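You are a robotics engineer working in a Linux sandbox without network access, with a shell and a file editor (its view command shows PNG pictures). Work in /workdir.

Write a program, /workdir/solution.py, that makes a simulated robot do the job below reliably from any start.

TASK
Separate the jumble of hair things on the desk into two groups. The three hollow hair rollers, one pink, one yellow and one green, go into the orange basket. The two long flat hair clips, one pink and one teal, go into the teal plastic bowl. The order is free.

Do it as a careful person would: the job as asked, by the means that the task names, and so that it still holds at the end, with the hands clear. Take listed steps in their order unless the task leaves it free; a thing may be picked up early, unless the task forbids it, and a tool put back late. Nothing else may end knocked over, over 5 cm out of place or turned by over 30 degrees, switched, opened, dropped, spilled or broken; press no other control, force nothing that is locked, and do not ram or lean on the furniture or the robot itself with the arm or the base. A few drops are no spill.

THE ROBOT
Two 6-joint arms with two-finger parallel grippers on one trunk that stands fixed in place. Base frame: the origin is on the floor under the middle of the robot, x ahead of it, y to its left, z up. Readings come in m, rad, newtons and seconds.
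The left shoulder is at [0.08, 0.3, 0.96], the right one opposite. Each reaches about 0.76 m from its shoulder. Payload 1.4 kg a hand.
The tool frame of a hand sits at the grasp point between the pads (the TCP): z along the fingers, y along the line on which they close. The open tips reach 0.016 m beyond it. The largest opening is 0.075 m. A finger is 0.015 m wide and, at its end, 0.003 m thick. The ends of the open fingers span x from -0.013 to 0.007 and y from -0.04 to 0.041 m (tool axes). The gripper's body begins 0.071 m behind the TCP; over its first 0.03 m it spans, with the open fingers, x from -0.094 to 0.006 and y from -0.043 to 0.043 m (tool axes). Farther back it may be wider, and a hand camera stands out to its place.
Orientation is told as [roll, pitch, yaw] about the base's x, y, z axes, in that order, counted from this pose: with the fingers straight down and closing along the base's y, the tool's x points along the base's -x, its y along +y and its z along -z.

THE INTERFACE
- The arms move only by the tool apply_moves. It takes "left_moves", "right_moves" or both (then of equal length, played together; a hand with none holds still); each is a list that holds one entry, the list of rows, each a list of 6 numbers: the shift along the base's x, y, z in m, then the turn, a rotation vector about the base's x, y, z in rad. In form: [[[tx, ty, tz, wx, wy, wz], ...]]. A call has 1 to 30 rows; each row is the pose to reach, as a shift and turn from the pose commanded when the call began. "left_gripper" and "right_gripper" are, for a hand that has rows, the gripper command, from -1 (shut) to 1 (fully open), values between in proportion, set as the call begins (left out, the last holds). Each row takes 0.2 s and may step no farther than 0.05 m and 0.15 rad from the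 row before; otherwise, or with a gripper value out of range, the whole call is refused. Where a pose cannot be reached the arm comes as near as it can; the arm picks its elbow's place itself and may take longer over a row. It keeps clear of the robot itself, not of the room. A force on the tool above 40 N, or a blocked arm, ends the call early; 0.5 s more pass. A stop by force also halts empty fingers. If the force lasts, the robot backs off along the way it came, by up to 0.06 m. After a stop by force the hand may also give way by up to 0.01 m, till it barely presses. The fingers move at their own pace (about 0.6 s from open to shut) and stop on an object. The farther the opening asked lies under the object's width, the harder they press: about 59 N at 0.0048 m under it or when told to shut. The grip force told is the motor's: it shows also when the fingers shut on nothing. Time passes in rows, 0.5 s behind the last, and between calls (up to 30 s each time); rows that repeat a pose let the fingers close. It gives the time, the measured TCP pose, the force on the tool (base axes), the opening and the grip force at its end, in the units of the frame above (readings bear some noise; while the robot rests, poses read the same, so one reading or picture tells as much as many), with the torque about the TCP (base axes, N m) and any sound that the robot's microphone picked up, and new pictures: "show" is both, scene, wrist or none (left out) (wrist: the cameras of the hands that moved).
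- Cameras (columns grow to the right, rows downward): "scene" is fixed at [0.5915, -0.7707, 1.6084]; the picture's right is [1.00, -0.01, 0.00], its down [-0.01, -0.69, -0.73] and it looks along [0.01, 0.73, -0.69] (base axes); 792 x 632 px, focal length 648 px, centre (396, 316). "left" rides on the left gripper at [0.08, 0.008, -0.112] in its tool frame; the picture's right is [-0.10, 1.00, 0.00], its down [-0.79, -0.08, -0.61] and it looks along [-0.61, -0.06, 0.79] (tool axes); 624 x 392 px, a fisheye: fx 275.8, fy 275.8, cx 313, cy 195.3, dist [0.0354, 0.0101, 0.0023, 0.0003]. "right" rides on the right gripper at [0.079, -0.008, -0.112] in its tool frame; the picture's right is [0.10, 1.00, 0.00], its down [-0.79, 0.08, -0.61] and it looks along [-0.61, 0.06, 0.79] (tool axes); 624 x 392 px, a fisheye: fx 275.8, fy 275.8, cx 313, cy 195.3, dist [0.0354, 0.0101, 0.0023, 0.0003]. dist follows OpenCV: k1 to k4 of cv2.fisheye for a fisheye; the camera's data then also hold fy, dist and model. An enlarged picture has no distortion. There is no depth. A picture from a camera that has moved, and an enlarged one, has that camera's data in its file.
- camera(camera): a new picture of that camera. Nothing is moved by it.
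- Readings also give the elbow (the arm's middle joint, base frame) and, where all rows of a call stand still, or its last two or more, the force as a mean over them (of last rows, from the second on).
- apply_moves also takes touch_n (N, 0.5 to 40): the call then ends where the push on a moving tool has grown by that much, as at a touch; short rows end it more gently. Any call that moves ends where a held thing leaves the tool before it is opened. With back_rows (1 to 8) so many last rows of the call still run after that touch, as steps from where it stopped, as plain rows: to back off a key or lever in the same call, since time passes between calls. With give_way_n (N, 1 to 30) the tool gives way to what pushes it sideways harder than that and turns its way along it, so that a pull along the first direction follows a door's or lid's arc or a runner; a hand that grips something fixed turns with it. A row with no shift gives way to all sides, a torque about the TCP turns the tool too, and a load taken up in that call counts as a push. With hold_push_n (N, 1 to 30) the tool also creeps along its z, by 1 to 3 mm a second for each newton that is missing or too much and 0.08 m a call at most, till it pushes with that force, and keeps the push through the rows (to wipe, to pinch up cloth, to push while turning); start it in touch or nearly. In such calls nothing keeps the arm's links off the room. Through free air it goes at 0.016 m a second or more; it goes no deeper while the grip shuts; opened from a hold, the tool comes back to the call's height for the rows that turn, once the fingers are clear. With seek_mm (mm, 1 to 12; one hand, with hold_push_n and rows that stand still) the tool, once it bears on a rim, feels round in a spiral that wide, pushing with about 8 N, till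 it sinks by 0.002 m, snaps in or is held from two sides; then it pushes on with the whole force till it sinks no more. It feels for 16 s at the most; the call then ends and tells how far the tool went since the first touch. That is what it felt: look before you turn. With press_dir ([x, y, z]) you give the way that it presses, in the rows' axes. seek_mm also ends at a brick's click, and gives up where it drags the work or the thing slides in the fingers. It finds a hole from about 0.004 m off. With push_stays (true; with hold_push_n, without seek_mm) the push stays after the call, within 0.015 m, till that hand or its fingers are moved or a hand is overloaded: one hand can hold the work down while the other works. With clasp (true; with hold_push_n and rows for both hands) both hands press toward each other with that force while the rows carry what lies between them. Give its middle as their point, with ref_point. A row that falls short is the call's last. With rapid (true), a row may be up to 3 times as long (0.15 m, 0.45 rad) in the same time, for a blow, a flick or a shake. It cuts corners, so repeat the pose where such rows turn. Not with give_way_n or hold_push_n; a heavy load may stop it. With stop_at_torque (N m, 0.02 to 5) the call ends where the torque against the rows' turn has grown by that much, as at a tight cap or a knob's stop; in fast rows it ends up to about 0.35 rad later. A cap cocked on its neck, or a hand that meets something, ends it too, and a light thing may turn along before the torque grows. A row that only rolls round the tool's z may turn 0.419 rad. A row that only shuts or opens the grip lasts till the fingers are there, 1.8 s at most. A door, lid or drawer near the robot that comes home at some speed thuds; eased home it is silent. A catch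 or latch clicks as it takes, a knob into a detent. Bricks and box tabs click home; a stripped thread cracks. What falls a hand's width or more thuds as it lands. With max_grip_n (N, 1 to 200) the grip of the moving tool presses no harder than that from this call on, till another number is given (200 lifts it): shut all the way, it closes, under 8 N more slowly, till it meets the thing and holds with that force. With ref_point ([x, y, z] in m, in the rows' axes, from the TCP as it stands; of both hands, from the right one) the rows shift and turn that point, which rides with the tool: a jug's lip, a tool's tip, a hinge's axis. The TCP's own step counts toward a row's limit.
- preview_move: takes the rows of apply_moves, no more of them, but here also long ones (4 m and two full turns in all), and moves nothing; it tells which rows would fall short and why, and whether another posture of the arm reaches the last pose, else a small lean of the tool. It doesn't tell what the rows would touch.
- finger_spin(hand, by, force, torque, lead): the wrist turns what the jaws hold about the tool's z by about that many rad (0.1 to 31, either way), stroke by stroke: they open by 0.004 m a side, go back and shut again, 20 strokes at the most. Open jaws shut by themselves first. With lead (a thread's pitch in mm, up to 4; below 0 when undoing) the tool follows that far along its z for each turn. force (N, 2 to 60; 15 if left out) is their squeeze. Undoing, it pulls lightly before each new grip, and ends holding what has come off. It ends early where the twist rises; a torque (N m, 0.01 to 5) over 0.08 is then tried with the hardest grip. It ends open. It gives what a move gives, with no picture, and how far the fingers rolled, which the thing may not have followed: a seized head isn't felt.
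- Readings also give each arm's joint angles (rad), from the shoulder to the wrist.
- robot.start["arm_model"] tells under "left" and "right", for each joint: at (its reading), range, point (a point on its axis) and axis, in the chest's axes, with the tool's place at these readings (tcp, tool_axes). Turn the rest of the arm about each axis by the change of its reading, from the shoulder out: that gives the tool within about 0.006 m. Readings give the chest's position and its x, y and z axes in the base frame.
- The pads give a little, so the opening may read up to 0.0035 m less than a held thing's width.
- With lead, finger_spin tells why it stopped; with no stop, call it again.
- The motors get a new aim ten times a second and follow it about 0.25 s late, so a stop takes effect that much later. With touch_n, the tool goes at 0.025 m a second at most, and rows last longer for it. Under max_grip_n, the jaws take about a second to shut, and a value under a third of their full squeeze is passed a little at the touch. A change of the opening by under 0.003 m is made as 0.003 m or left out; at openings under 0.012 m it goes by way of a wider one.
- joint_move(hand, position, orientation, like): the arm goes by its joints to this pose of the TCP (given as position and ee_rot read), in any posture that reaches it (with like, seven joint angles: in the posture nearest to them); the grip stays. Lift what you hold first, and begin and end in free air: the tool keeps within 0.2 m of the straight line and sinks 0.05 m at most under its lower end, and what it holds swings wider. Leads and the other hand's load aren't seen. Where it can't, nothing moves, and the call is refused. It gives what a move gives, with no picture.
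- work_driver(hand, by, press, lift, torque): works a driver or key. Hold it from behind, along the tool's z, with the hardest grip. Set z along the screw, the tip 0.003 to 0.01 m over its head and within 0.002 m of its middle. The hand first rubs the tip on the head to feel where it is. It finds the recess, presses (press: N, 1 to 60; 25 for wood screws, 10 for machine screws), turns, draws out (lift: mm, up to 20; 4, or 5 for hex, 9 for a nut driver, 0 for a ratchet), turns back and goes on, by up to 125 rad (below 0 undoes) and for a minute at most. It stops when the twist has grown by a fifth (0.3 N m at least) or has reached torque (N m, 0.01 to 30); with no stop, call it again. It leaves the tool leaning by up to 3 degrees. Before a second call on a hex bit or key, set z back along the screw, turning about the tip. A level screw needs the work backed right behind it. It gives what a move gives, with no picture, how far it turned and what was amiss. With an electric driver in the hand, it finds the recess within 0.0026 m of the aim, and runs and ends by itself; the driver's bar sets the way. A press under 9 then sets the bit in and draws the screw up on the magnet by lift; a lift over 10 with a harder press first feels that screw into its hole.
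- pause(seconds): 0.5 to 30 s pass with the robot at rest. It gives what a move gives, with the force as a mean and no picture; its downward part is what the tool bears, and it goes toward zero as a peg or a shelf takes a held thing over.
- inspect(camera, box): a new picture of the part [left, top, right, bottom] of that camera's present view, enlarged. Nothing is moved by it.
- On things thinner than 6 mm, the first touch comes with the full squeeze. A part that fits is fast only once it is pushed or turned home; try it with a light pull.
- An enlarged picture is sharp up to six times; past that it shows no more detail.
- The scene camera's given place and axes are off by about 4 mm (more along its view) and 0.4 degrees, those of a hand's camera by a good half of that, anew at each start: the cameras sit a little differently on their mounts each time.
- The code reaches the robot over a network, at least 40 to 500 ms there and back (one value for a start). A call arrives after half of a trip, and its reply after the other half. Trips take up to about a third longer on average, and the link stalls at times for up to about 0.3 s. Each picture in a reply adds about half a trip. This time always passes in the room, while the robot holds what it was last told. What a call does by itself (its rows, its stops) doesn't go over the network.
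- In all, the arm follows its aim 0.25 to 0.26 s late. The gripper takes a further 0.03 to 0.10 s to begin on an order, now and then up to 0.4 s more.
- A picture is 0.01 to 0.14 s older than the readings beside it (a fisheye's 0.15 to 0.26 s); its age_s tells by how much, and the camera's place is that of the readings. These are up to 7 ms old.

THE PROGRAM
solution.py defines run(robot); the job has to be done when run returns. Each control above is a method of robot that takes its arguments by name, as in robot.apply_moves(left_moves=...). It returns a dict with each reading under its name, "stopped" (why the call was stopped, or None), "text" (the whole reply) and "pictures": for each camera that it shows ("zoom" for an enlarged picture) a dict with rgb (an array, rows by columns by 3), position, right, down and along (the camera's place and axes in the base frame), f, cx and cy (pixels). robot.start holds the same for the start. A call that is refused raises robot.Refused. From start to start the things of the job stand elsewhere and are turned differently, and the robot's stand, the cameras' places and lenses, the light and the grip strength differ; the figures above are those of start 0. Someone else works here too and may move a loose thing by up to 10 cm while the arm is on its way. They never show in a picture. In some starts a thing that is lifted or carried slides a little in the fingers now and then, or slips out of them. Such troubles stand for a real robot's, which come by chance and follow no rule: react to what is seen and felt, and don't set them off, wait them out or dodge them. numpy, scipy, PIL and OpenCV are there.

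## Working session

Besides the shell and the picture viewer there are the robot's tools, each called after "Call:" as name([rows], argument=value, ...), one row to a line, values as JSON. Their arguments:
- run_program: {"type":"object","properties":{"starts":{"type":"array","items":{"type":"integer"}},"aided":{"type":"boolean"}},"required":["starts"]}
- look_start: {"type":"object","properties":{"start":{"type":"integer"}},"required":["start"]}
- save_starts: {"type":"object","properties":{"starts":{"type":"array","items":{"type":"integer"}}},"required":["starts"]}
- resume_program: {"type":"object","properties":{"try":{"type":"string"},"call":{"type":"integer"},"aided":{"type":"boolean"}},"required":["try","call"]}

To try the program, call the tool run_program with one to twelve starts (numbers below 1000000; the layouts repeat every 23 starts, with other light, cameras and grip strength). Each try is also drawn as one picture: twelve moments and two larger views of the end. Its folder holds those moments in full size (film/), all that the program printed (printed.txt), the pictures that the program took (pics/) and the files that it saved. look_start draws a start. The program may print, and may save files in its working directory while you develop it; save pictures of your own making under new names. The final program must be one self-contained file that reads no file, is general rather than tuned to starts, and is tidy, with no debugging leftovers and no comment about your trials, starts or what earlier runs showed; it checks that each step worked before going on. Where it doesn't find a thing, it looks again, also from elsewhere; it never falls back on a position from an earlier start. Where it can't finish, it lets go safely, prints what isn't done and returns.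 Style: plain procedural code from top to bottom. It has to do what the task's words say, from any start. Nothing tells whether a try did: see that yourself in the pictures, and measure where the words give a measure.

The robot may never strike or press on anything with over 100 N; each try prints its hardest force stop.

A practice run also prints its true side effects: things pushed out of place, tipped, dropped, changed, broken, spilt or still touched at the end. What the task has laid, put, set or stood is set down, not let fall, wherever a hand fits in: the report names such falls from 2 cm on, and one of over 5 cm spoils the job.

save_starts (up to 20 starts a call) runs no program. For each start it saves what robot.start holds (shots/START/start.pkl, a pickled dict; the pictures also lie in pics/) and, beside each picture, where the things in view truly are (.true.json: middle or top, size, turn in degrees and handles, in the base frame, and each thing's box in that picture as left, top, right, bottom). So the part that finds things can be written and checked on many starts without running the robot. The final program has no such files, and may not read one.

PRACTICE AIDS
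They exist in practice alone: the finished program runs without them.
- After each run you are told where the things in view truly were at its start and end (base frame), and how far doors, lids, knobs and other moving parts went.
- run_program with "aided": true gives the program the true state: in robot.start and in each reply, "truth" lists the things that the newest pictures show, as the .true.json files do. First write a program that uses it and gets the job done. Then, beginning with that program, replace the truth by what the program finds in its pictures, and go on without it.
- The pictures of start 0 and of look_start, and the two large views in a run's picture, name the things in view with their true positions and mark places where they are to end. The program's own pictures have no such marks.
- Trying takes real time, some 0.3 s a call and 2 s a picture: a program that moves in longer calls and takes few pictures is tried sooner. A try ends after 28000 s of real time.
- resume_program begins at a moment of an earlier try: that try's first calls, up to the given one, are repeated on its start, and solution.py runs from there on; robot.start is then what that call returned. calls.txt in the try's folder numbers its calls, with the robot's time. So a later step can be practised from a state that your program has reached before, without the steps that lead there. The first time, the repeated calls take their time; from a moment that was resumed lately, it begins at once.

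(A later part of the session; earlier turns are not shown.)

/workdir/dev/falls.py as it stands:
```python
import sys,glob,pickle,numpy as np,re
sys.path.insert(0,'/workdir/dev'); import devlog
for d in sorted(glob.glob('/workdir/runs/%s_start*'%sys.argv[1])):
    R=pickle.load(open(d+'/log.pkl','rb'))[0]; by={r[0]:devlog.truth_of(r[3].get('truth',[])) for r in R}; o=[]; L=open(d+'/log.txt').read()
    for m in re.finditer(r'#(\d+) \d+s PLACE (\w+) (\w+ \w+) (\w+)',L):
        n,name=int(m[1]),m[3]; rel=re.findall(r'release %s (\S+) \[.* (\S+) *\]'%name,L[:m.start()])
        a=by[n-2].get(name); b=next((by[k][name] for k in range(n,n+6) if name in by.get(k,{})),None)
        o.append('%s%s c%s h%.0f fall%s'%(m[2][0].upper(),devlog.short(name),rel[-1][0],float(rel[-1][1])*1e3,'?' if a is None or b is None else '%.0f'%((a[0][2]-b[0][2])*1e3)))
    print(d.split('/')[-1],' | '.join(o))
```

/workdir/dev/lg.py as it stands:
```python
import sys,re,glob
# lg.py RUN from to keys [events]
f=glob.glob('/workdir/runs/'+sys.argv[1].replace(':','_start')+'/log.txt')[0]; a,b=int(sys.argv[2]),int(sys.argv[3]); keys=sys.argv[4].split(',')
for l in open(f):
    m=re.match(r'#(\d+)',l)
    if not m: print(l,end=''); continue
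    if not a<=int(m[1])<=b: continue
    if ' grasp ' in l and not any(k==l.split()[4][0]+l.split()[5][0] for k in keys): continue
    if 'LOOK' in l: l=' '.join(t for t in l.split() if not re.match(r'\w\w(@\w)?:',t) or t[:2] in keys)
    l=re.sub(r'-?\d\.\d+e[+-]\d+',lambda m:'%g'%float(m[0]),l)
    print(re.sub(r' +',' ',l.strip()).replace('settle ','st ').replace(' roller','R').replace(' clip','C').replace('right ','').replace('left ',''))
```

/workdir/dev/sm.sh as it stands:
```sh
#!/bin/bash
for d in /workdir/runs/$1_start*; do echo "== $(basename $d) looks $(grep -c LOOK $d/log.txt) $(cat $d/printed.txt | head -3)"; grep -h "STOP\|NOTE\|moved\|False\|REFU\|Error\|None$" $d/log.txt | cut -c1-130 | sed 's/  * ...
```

```bash
cd /workdir; grep -h "test drop" runs/011_*/log.txt | cut -c1-80; python3 dev/lg.py 011:67 100 180 BO,pc,tc | grep -v "path risk 0.00" | cut -c1-170 | awk '/test drop/{f=1} f' | head -90
```

```text
#44 147s NOTE test drop of yellow roller [0.639 0.213 0.904]
#151 433s NOTE test drop of teal clip [ 0.518 -0.272  0.899]
#67 156s NOTE test drop of yellow roller [0.674 0.234 0.904]
#137 311s NOTE test drop of teal clip [ 0.62  -0.189  0.884]
#14 56s NOTE test drop of pink roller [0.516 0.241 1.005]
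#145 387s NOTE test drop of teal clip [ 0.595 -0.323  0.941]
#40 117s NOTE test drop of pink roller [0.634 0.082 1.022]
#142 362s NOTE test drop of teal clip [ 0.52  -0.393  0.903]
#17 63s NOTE test drop of green roller [0.543 0.041 1.035]
#110 315s NOTE test drop of teal clip [ 0.521 -0.372  0.933]
#68 194s NOTE test drop of yellow roller [0.734 0.306 0.905]
#112 326s NOTE test drop of pink clip [ 0.573 -0.272  0.963]
#41 119s NOTE test drop of pink roller [0.588 0.344 0.915]
#115 315s NOTE test drop of pink clip [ 0.576 -0.097  0.958]
#17 63s NOTE test drop of green roller [0.544 0.017 0.938]
#87 231s NOTE test drop of pink clip [ 0.505 -0.229  0.883]
#115 315s NOTE test drop of pinkC [ 0.576 -0.097 0.958]
#118 318s LOOK sr 2.2 BO:1,6,-2/1[1.2/1.4] pc:-2,10,-2/1/t90(90)[0.7/1.0] tc:-1,7,0/-0[1.3/2.1] CHANGED ['pinkC']
#119 322s LOOK sr 2.0 BO:1,6,-2/1[1.2/1.4] pc:-3,10,-2/1/t90(90)[0.8/1.0] tc:-1,7,0/-0[1.3/2.1]
#119 322s PLACE pinkC desk
#121 327s LOOK srl 3.2 BO:1,6,-2/-0[1.4/2.1] pc:-2,11,-2/1/t90(90)[1.4/2.0] tc:-1,7,0/-0[2.2/3.5]
#121 327s grasp pinkC 2.57 gap33 [ 0.637 -0.239 0.327 0.255 0.008 0. ]
#121 327s grasp tealC 0.74 gap33 [ 0.108 -0.262 0.43 0.25 0.014 0. ]
#121 327s grasp tealC 0.74 gap33 [ 0.28 -0.262 0.43 0.25 0.014 0. ]
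#122 337s gap 33.0 -> 33.3 0.1
#124 339s LOOK sr 2.3 BO:0,6,-2/-0[1.2/1.5] pc:-2,11,-2/1/t90(90)[0.7/0.9] tc:-1,6,0/-0[1.3/2.2]
#124 339s grasp tealC 0.74 gap33 [ 0.281 -0.262 0.43 0.25 0.014 0. ]
#126 345s LOOK sr 1.9 BO:0,6,-2/0[1.2/1.4] pc:-1,12,-2/1/t90(90)[0.6/0.7] tc:0,6,0/-0[1.2/2.0]
#126 345s grasp tealC 0.74 gap33 [ 0.281 -0.262 0.43 0.25 0.014 0. ]
#128 350s LOOK sr 1.7 BO:0,6,-2/0[0.8/1.0] pc:-2,12,-2/1/t90(90)[0.0/0.0] tc:-1,7,0/-0[1.0/1.9]
#128 350s grasp tealC 0.73 gap33 [ 0.28 -0.261 0.43 0.25 0.014 0. ]
#129 353s st True tol4.0 at [ 0.586 -0.06 0.887] miss [-1.8 1.1 -1.5] 0.8deg F [-5.8, -2.6, 0.8]
#130 354s LOOK sr 2.2 BO:0,6,-2/0[0.8/1.0] pc:-2,12,-2/1/t90(90)[0.0/0.0] tc:-1,7,0/-1[1.0/1.6]
#130 354s grasp tealC 0.72 gap33 [ 0.281 -0.259 0.429 0.25 0.014 0. ]
#134 360s st True tol1.5 at [ 0.59 -0.052 0.864] miss [-0.7 -0.5 -2.1] 0.3deg F [4.0, 1.6, 1.6]
#135 362s gap 0.0 -> 12.3 18.5
#137 365s LOOK sr 1.3 BO:0,6,-2/0[0.8/1.0] pc:-2,12,-2/1/t90(90)[-0.0/0.0] tc@H:-2,7,0/1/t13(9)
#137 365s PICK tealC True
#137 365s release tealC 0.94 [ 1.435 -0.363 0.154 0.929 -0.002 -0.001 0.004]
#139 370s LOOK sr 1.4 BO:0,6,-2/0[0.9/1.1] pc:-3,11,-2/2/t90(90)[0.2/0.2] tc@H:-1,6,-3/0/t15(12)
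#139 370s release tealC 0.95 [ 1.438 -0.367 0.159 0.929 -0.002 -0.001 0.004]
#141 374s LOOK sr 1.3 BO:0,6,-2/1[1.1/1.4] pc:-2,11,-2/2/t90(90)[0.1/0.2] tc@H:-1,12,-4/2/t27(29)
#141 374s release tealC 0.95 [ 1.439 -0.369 0.161 0.929 -0.002 -0.001 0.004]
#142 378s st True tol4.0 at [ 0.607 -0.202 0.909] miss [ 0.2 -1.5 -3.4] 0.4deg F [5.2, 1.2, 1.1]
#143 378s LOOK sr 1.2 BO:0,6,-2/1[0.9/1.2] pc:-2,12,-2/1/t90(90)[0.1/0.3] tc@H:-1,12,-3/1/t27(29)
#143 378s release tealC 0.95 [ 1.438 -0.368 0.163 0.929 -0.002 -0.001 0.004]
#144 381s st True tol3.0 at [ 0.607 -0.202 0.889] miss [ 0.4 -0.4 1.6] 0.2deg F [3.3, 0.8, 3.5]
#145 382s truth moved tealC [ 0. 3. -12.]
#145 382s gap 25.0 -> 25.2 0.1
#146 384s PLACE tealC goal
#146 384s grasp pinkC 2.55 gap33 [ 1.932 -0.238 0.322 0.25 0.01 0. ]
#146 384s grasp pinkC 2.54 gap33 [ 0.09 -0.24 0.325 0.255 0.01 0. ]
#147 388s gap 33.0 -> 33.0 0.0
#149 392s LOOK sr 1.6 BO:0,6,-2/1[1.0/1.3] pc:-2,11,-2/1/t90(90)[0.7/0.9] tc@G:-1,9,4/5/t27(13)[1.0/1.6]
#149 392s grasp pinkC 2.54 gap33 [ 0.085 -0.237 0.323 0.254 0.01 0. ]
#150 395s st True tol4.0 at [ 0.559 -0.146 0.887] miss [-1.1 0.3 3.4] 0.3deg F [0.1, 0.5, 1.8]
#151 396s LOOK sr 1.3 BO:0,6,-2/1[0.9/1.2] pc:-3,11,-2/1/t90(90)[0.6/0.8] tc@G:-1,9,4/5/t27(13)[1.0/1.6]
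#151 396s grasp pinkC 2.60 gap33 [ 0.081 -0.237 0.319 0.253 0.009 0. ]
#156 402s st True tol1.5 at [ 0.566 -0.144 0.864] miss [-1.2 -0.4 -1.9] 0.6deg F [-2.2, -0.4, -2.2]
#157 408s truth moved bowl [-3. 5. 0.]
#157 408s gap 0.0 -> 17.4 17.0
#158 410s truth moved bowl [-11. -4. 0.]
#158 410s truth moved tealC [-11. -3. 39.]
#159 411s LOOK sr 1.2 BO:-11,28,1/200/t1(2)[-0.1/0.5] pc@H:-1,15,-5/2/t103(95) tc@G:-15,37,-37/5/t27(15)[1.0/1.6] CHANGED ['bowl']
#160 413s LOOK sr 1.2 BO:-11,29,1/196/t1(2)[0.4/0.7] pc@H:-2,18,-9/1/t103(95) tc@G:-15,37,-37/5/t27(15)[1.0/1.6]
#160 413s PICK pinkC True
#160 413s release pinkC 1.41 [-1.776 0.323 -0.117 0.622 0.019 0. 0.006]
#160 413s path risk 0.16
#161 421s truth moved bowl [-53. 28. 0.]
#161 421s truth moved tealC [-62. 35. 35.]
#162 422s LOOK sr 1.4 BO:-37,3,-1/12/t1(37)[-0.3/0.4] pc@H:-1,12,-11/-0/t73(66) tc@G:-25,1,-73/132/t27(44)[1.0/1.6] CHANGED ['bowl']
#163 424s LOOK sr 1.3 BO:-37,3,-1/13/t1(37)[0.5/1.0] pc@H:-2,12,-11/0/t73(66) tc@G:-23,2,-72/133/t27(45)[1.0/1.6]
#163 424s release pinkC 1.51 [-1.762 0.323 -0.127 0.621 0.018 0. 0.006]
#164 428s truth moved bowl [-83. 5. 0.]
#164 428s truth moved tealC [-83. 5. -24.]
#165 428s LOOK sr 1.5 BO:-30,-1,0/9/t0(38)[-0.2/0.4] pc@H:-3,11,-11/-0/t72(65) tc@G:-16,-2,-47/131/t27(47)[1.0/1.6] CHANGED ['bowl']
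#166 431s LOOK sr 1.2 BO:-30,-1,0/9/t0(38)[0.5/1.0] pc@H:-3,12,-11/-0/t72(65) tc@G:-16,-2,-47/131/t27(47)[1.0/1.6]
#166 431s release pinkC 1.47 [-1.746 0.313 -0.133 0.618 0.018 0.001 0.006]
#167 434s truth moved bowl [-73. -2. 0.]
#167 434s truth moved tealC [-72. -2. 11.]
#168 435s LOOK sr 1.0 BO:-30,-3,0/12/t0(40)[-0.2/0.4] pc@H:-2,11,-14/2/t71(63) tc@G:-16,-2,-58/129/t27(48)[1.0/1.6] CHANGED ['bowl']
#169 437s LOOK sr 1.2 BO:-30,-3,0/12/t0(40)[0.6/1.0] pc@H:-2,11,-14/3/t70(63) tc@G:-16,-2,-58/129/t27(48)[1.0/1.6]
#169 437s release pinkC 1.60 [-1.704 0.312 -0.124 0.616 0.018 0.001 0.006]
#170 441s truth moved bowl [-74. -7. 0.]
#170 441s truth moved tealC [-74. -7. 1.]
#171 442s LOOK sr 0.8 BO:43,3,0/11/t0(39)[-0.3/0.5] pc@H:0,11,-15/2/t72(64) tc@G:58,5,-59/127/t27(47)[1.0/1.6]
#171 442s release pinkC 1.57 [-1.696 0.315 -0.115 0.616 0.018 0.001 0.006]
#172 444s truth moved tealC [ 2. 1. -30.]
#172 444s st True tol4.0 at [ 0.374 -0.155 0.931] miss [-0.3 -0.2 -1.1] 0.7deg F [0.1, -0.3, 1.7]
#173 445s LOOK sr 0.7 BO:42,2,0/11/t0(39)[-0.2/0.4] pc@H:0,11,-12/2/t71(64) tc@G:56,4,-29/127/t27(47)[1.0/1.6]
#173 445s release pinkC 1.51 [-1.692 0.314 -0.107 0.616 0.019 0.002 0.006]
#174 447s truth moved bowl [3. 2. 0.]
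#174 447s truth moved tealC [ 2. 2. -20.]
#174 447s st True tol3.0 at [ 0.377 -0.153 0.911] miss [0.7 0.3 1.7] 0.5deg F [-0.4, -0.5, 3.0]
#175 448s truth moved pinkC [ 144. 24. -878.]
#175 448s truth moved bowl [ -5. -102. 0.]
#175 448s truth moved tealC [ 47. -95. -869.]
#175 448s NOTE heard thud, thud
#175 448s gap 25.0 -> 25.2 0.0
#176 450s truth moved pinkC [ -1. 1. -11.]
#176 450s truth moved bowl [-392. -395. 0.]
#176 450s NOTE heard thud
#176 450s PLACE pinkC goal
#178 455s LOOK srl 1.3 BO:437,495,0/-43[-0.1/0.2] pc@G:-143,-14,871/-11/t72(0)[0.0/0.0] tc@G:7,97,860/201/t27(97)[1.0/1.6]
#178 455s END real 1055s cpu 198s
```

```bash
cd /workdir && python3 dev/rp.py 011:67 3 0.9 raw bowl 151s 159s 162s 151r 159r 162r
```

```text
(no output)
```

View /workdir/dev/m1.png

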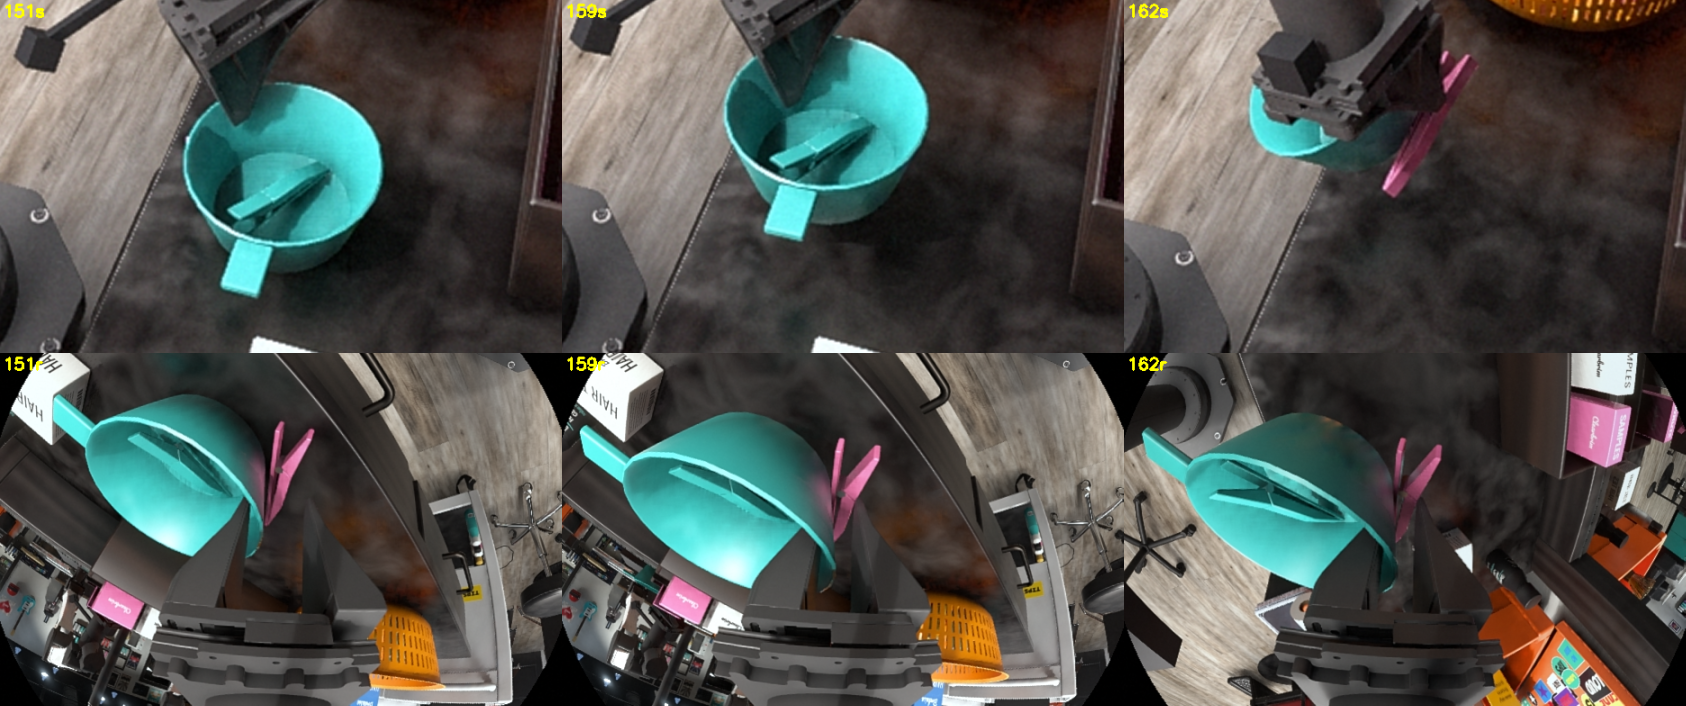

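```bash
cd /workdir && for s in 41 46 50 53 57 61 71; do echo "== $s"; grep -h "test drop\|PICK\|PLACE\|False\|STOP\|moved b\|CHANGED" runs/011_start$s/log.txt | tail -n +3 | sed "s/ LOOK.*CHANGED/ CH/; s/'//g; s/ roller/R/g; s/ clip/C/g; s/ [0-9]*s / /; s/ at \[[^]]*\]//; s/  */ /g; s/ left//; s/ right//; s/ True//; s/truth moved/mv/; s/NOTE test //" | tr '\n' ';'; echo; done; python3 dev/falls.py 011
```

```text
== 41
#18 PICK greenR;#31 PLACE greenR goal;#44 drop of yellowR [0.639 0.213 0.904];#47 CH [yellowR];#48 PICK yellowR False;#62 settle False tol3.0 miss [-0.8 -1. 4.3] 0.2deg F [2.8, -0.1, 5.2];#65 PICK yellowR;#83 PLACE yellowR goal;#98 PICK pinkR;#111 PLACE pinkR goal;#114 CH [pinkR];#117 mv bowl [ 56. -24. 0.];#118 mv bowl [ 5. -3. 0.];#118 CH [bowl];#125 PICK pinkC;#137 PLACE pinkC goal;#151 drop of tealC [ 0.518 -0.272 0.899];#154 CH [tealC];#155 PICK tealC False;#171 PICK tealC;#180 PLACE tealC goal;
== 46
#25 PLACE pinkR goal;#39 PICK greenR;#43 CH [pin box];#53 PLACE greenR goal;#56 CH [greenR];#67 drop of yellowR [0.674 0.234 0.904];#70 CH [yellowR];#71 PICK yellowR False;#89 PICK yellowR;#95 CH [greenR];#103 PLACE yellowR goal;#107 CH [greenR];#115 PICK pinkC;#124 mv bowl [ 4. -2. 0.];#125 mv bowl [ 4. -3. 0.];#127 PLACE pinkC goal;#137 drop of tealC [ 0.62 -0.189 0.884];#140 CH [tealC];#141 PICK tealC False;#156 PICK tealC;#166 PLACE tealC goal;
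== 50
#13 PICK pinkR;#14 drop of pinkR [0.516 0.241 1.005];#17 PLACE pinkR None;#19 CH [pinkR];#31 PICK greenR;#41 CH [pin box];#44 PLACE greenR goal;#47 CH [pin box];#60 PICK pinkR;#73 PLACE pinkR goal;#90 PICK yellowR;#104 PLACE yellowR goal;#118 PICK pinkC;#129 PLACE pinkC goal;#142 PICK tealC;#145 drop of tealC [ 0.595 -0.323 0.941];#148 CH [pinkC];#148 PLACE tealC None;
== 53
#12 PICK greenR;#25 PLACE greenR goal;#39 PICK pinkR;#40 drop of pinkR [0.634 0.082 1.022];#43 CH [pinkR];#44 PLACE pinkR desk;#57 PICK yellowR;#70 PLACE yellowR goal;#89 PICK pinkR;#100 PLACE pinkR goal;#112 PICK pinkC;#121 PLACE pinkC goal;#136 PICK tealC;#142 drop of tealC [ 0.52 -0.393 0.903];#146 PLACE tealC None;
== 57
#14 PICK greenR;#17 drop of greenR [0.543 0.041 1.035];#20 CH [greenR];#20 PLACE greenR goal;#32 PICK pinkR;#43 PLACE pinkR goal;#58 PICK yellowR;#64 CH [pin box];#67 CH [pin box];#74 PLACE yellowR goal;#86 CH [tealC];#87 PICK pinkC;#96 PLACE pinkC goal;#107 PICK tealC;#110 drop of tealC [ 0.521 -0.372 0.933];#113 PLACE tealC None;
== 61
#17 PICK greenR;#31 PLACE greenR goal;#43 PICK pinkR;#54 PLACE pinkR goal;#68 drop of yellowR [0.734 0.306 0.905];#71 CH [yellowR];#72 PICK yellowR False;#85 PICK yellowR;#98 PLACE yellowR goal;#111 PICK pinkC;#112 drop of pinkC [ 0.573 -0.272 0.963];#115 CH [pinkC];#116 PLACE pinkC desk;#129 PICK pinkC;#139 PLACE pinkC goal;#156 PICK tealC;#165 PLACE tealC goal;
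== 71
#12 PICK greenR;#17 drop of greenR [0.544 0.017 0.938];#20 CH [greenR];#20 PLACE greenR goal;#25 CH [pin box];#26 CH [pin box];#33 CH [pin box];#33 PICK pinkR;#35 CH [pin box];#47 PLACE pinkR goal;#62 PICK yellowR;#75 PLACE yellowR goal;#87 drop of pinkC [ 0.505 -0.229 0.883];#90 CH [pinkC];#91 PICK pinkC False;#104 CH [tealC];#105 PICK pinkC;#114 PLACE pinkC goal;#129 PICK tealC;#139 PLACE tealC goal;
011_start41 Rgr c0.65 h4 fall17 | Lyr c0.80 h4 fall22 | Rpr c0.65 h4 fall18 | Rpc c1.24 h4 fall9 | Rtc c1.55 h4 fall17
011_start46 Lpr c1.05 h13 fall11 | Lgr c1.25 h6 fall2 | Lyr c2.34 h16 fall25 | Rpc c1.70 h4 fall23 | Rtc c2.00 h4 fall15
011_start50 Lpr c0.31 h4 fall0 | Lgr c0.47 h4 fall8 | Lpr c0.87 h7 fall18 | Lyr c0.49 h5 fall2 | Rpc c1.07 h4 fall6 | Rtc c1.51 h4 fall0
011_start53 Lgr c0.41 h4 fall4 | Lpr c0.80 h7 fall0 | Lyr c1.01 h11 fall11 | Lpr c1.01 h4 fall24 | Rpc c0.99 h4 fall12 | Rtc c1.59 h4 fall0
011_start57 Lgr c0.34 h4 fall3 | Lpr c0.36 h4 fall7 | Lyr c0.78 h4 fall2 | Rpc c0.97 h4 fall8 | Rtc c1.45 h4 fall0
011_start61 Lgr c0.41 h4 fall2 | Lpr c0.80 h7 fall10 | Lyr c1.82 h13 fall35 | Rpc c1.10 h4 fall0 | Rpc c0.88 h4 fall7 | Rtc c1.44 h4 fall8
011_start67 Lgr c0.39 h4 fall4 | Lpr c0.75 h7 fall14 | Lyr c0.48 h4 fall2 | Rpc c1.17 h4 fall0 | Rtc c0.95 h4 fall12 | Rpc c1.51 h6 fall889
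011_start71 Lgr c0.33 h4 fall0 | Lpr c0.57 h4 fall3 | Lyr c0.42 h4 fall12 | Rpc c0.91 h4 fall10 | Rtc c1.57 h4 fall12
```

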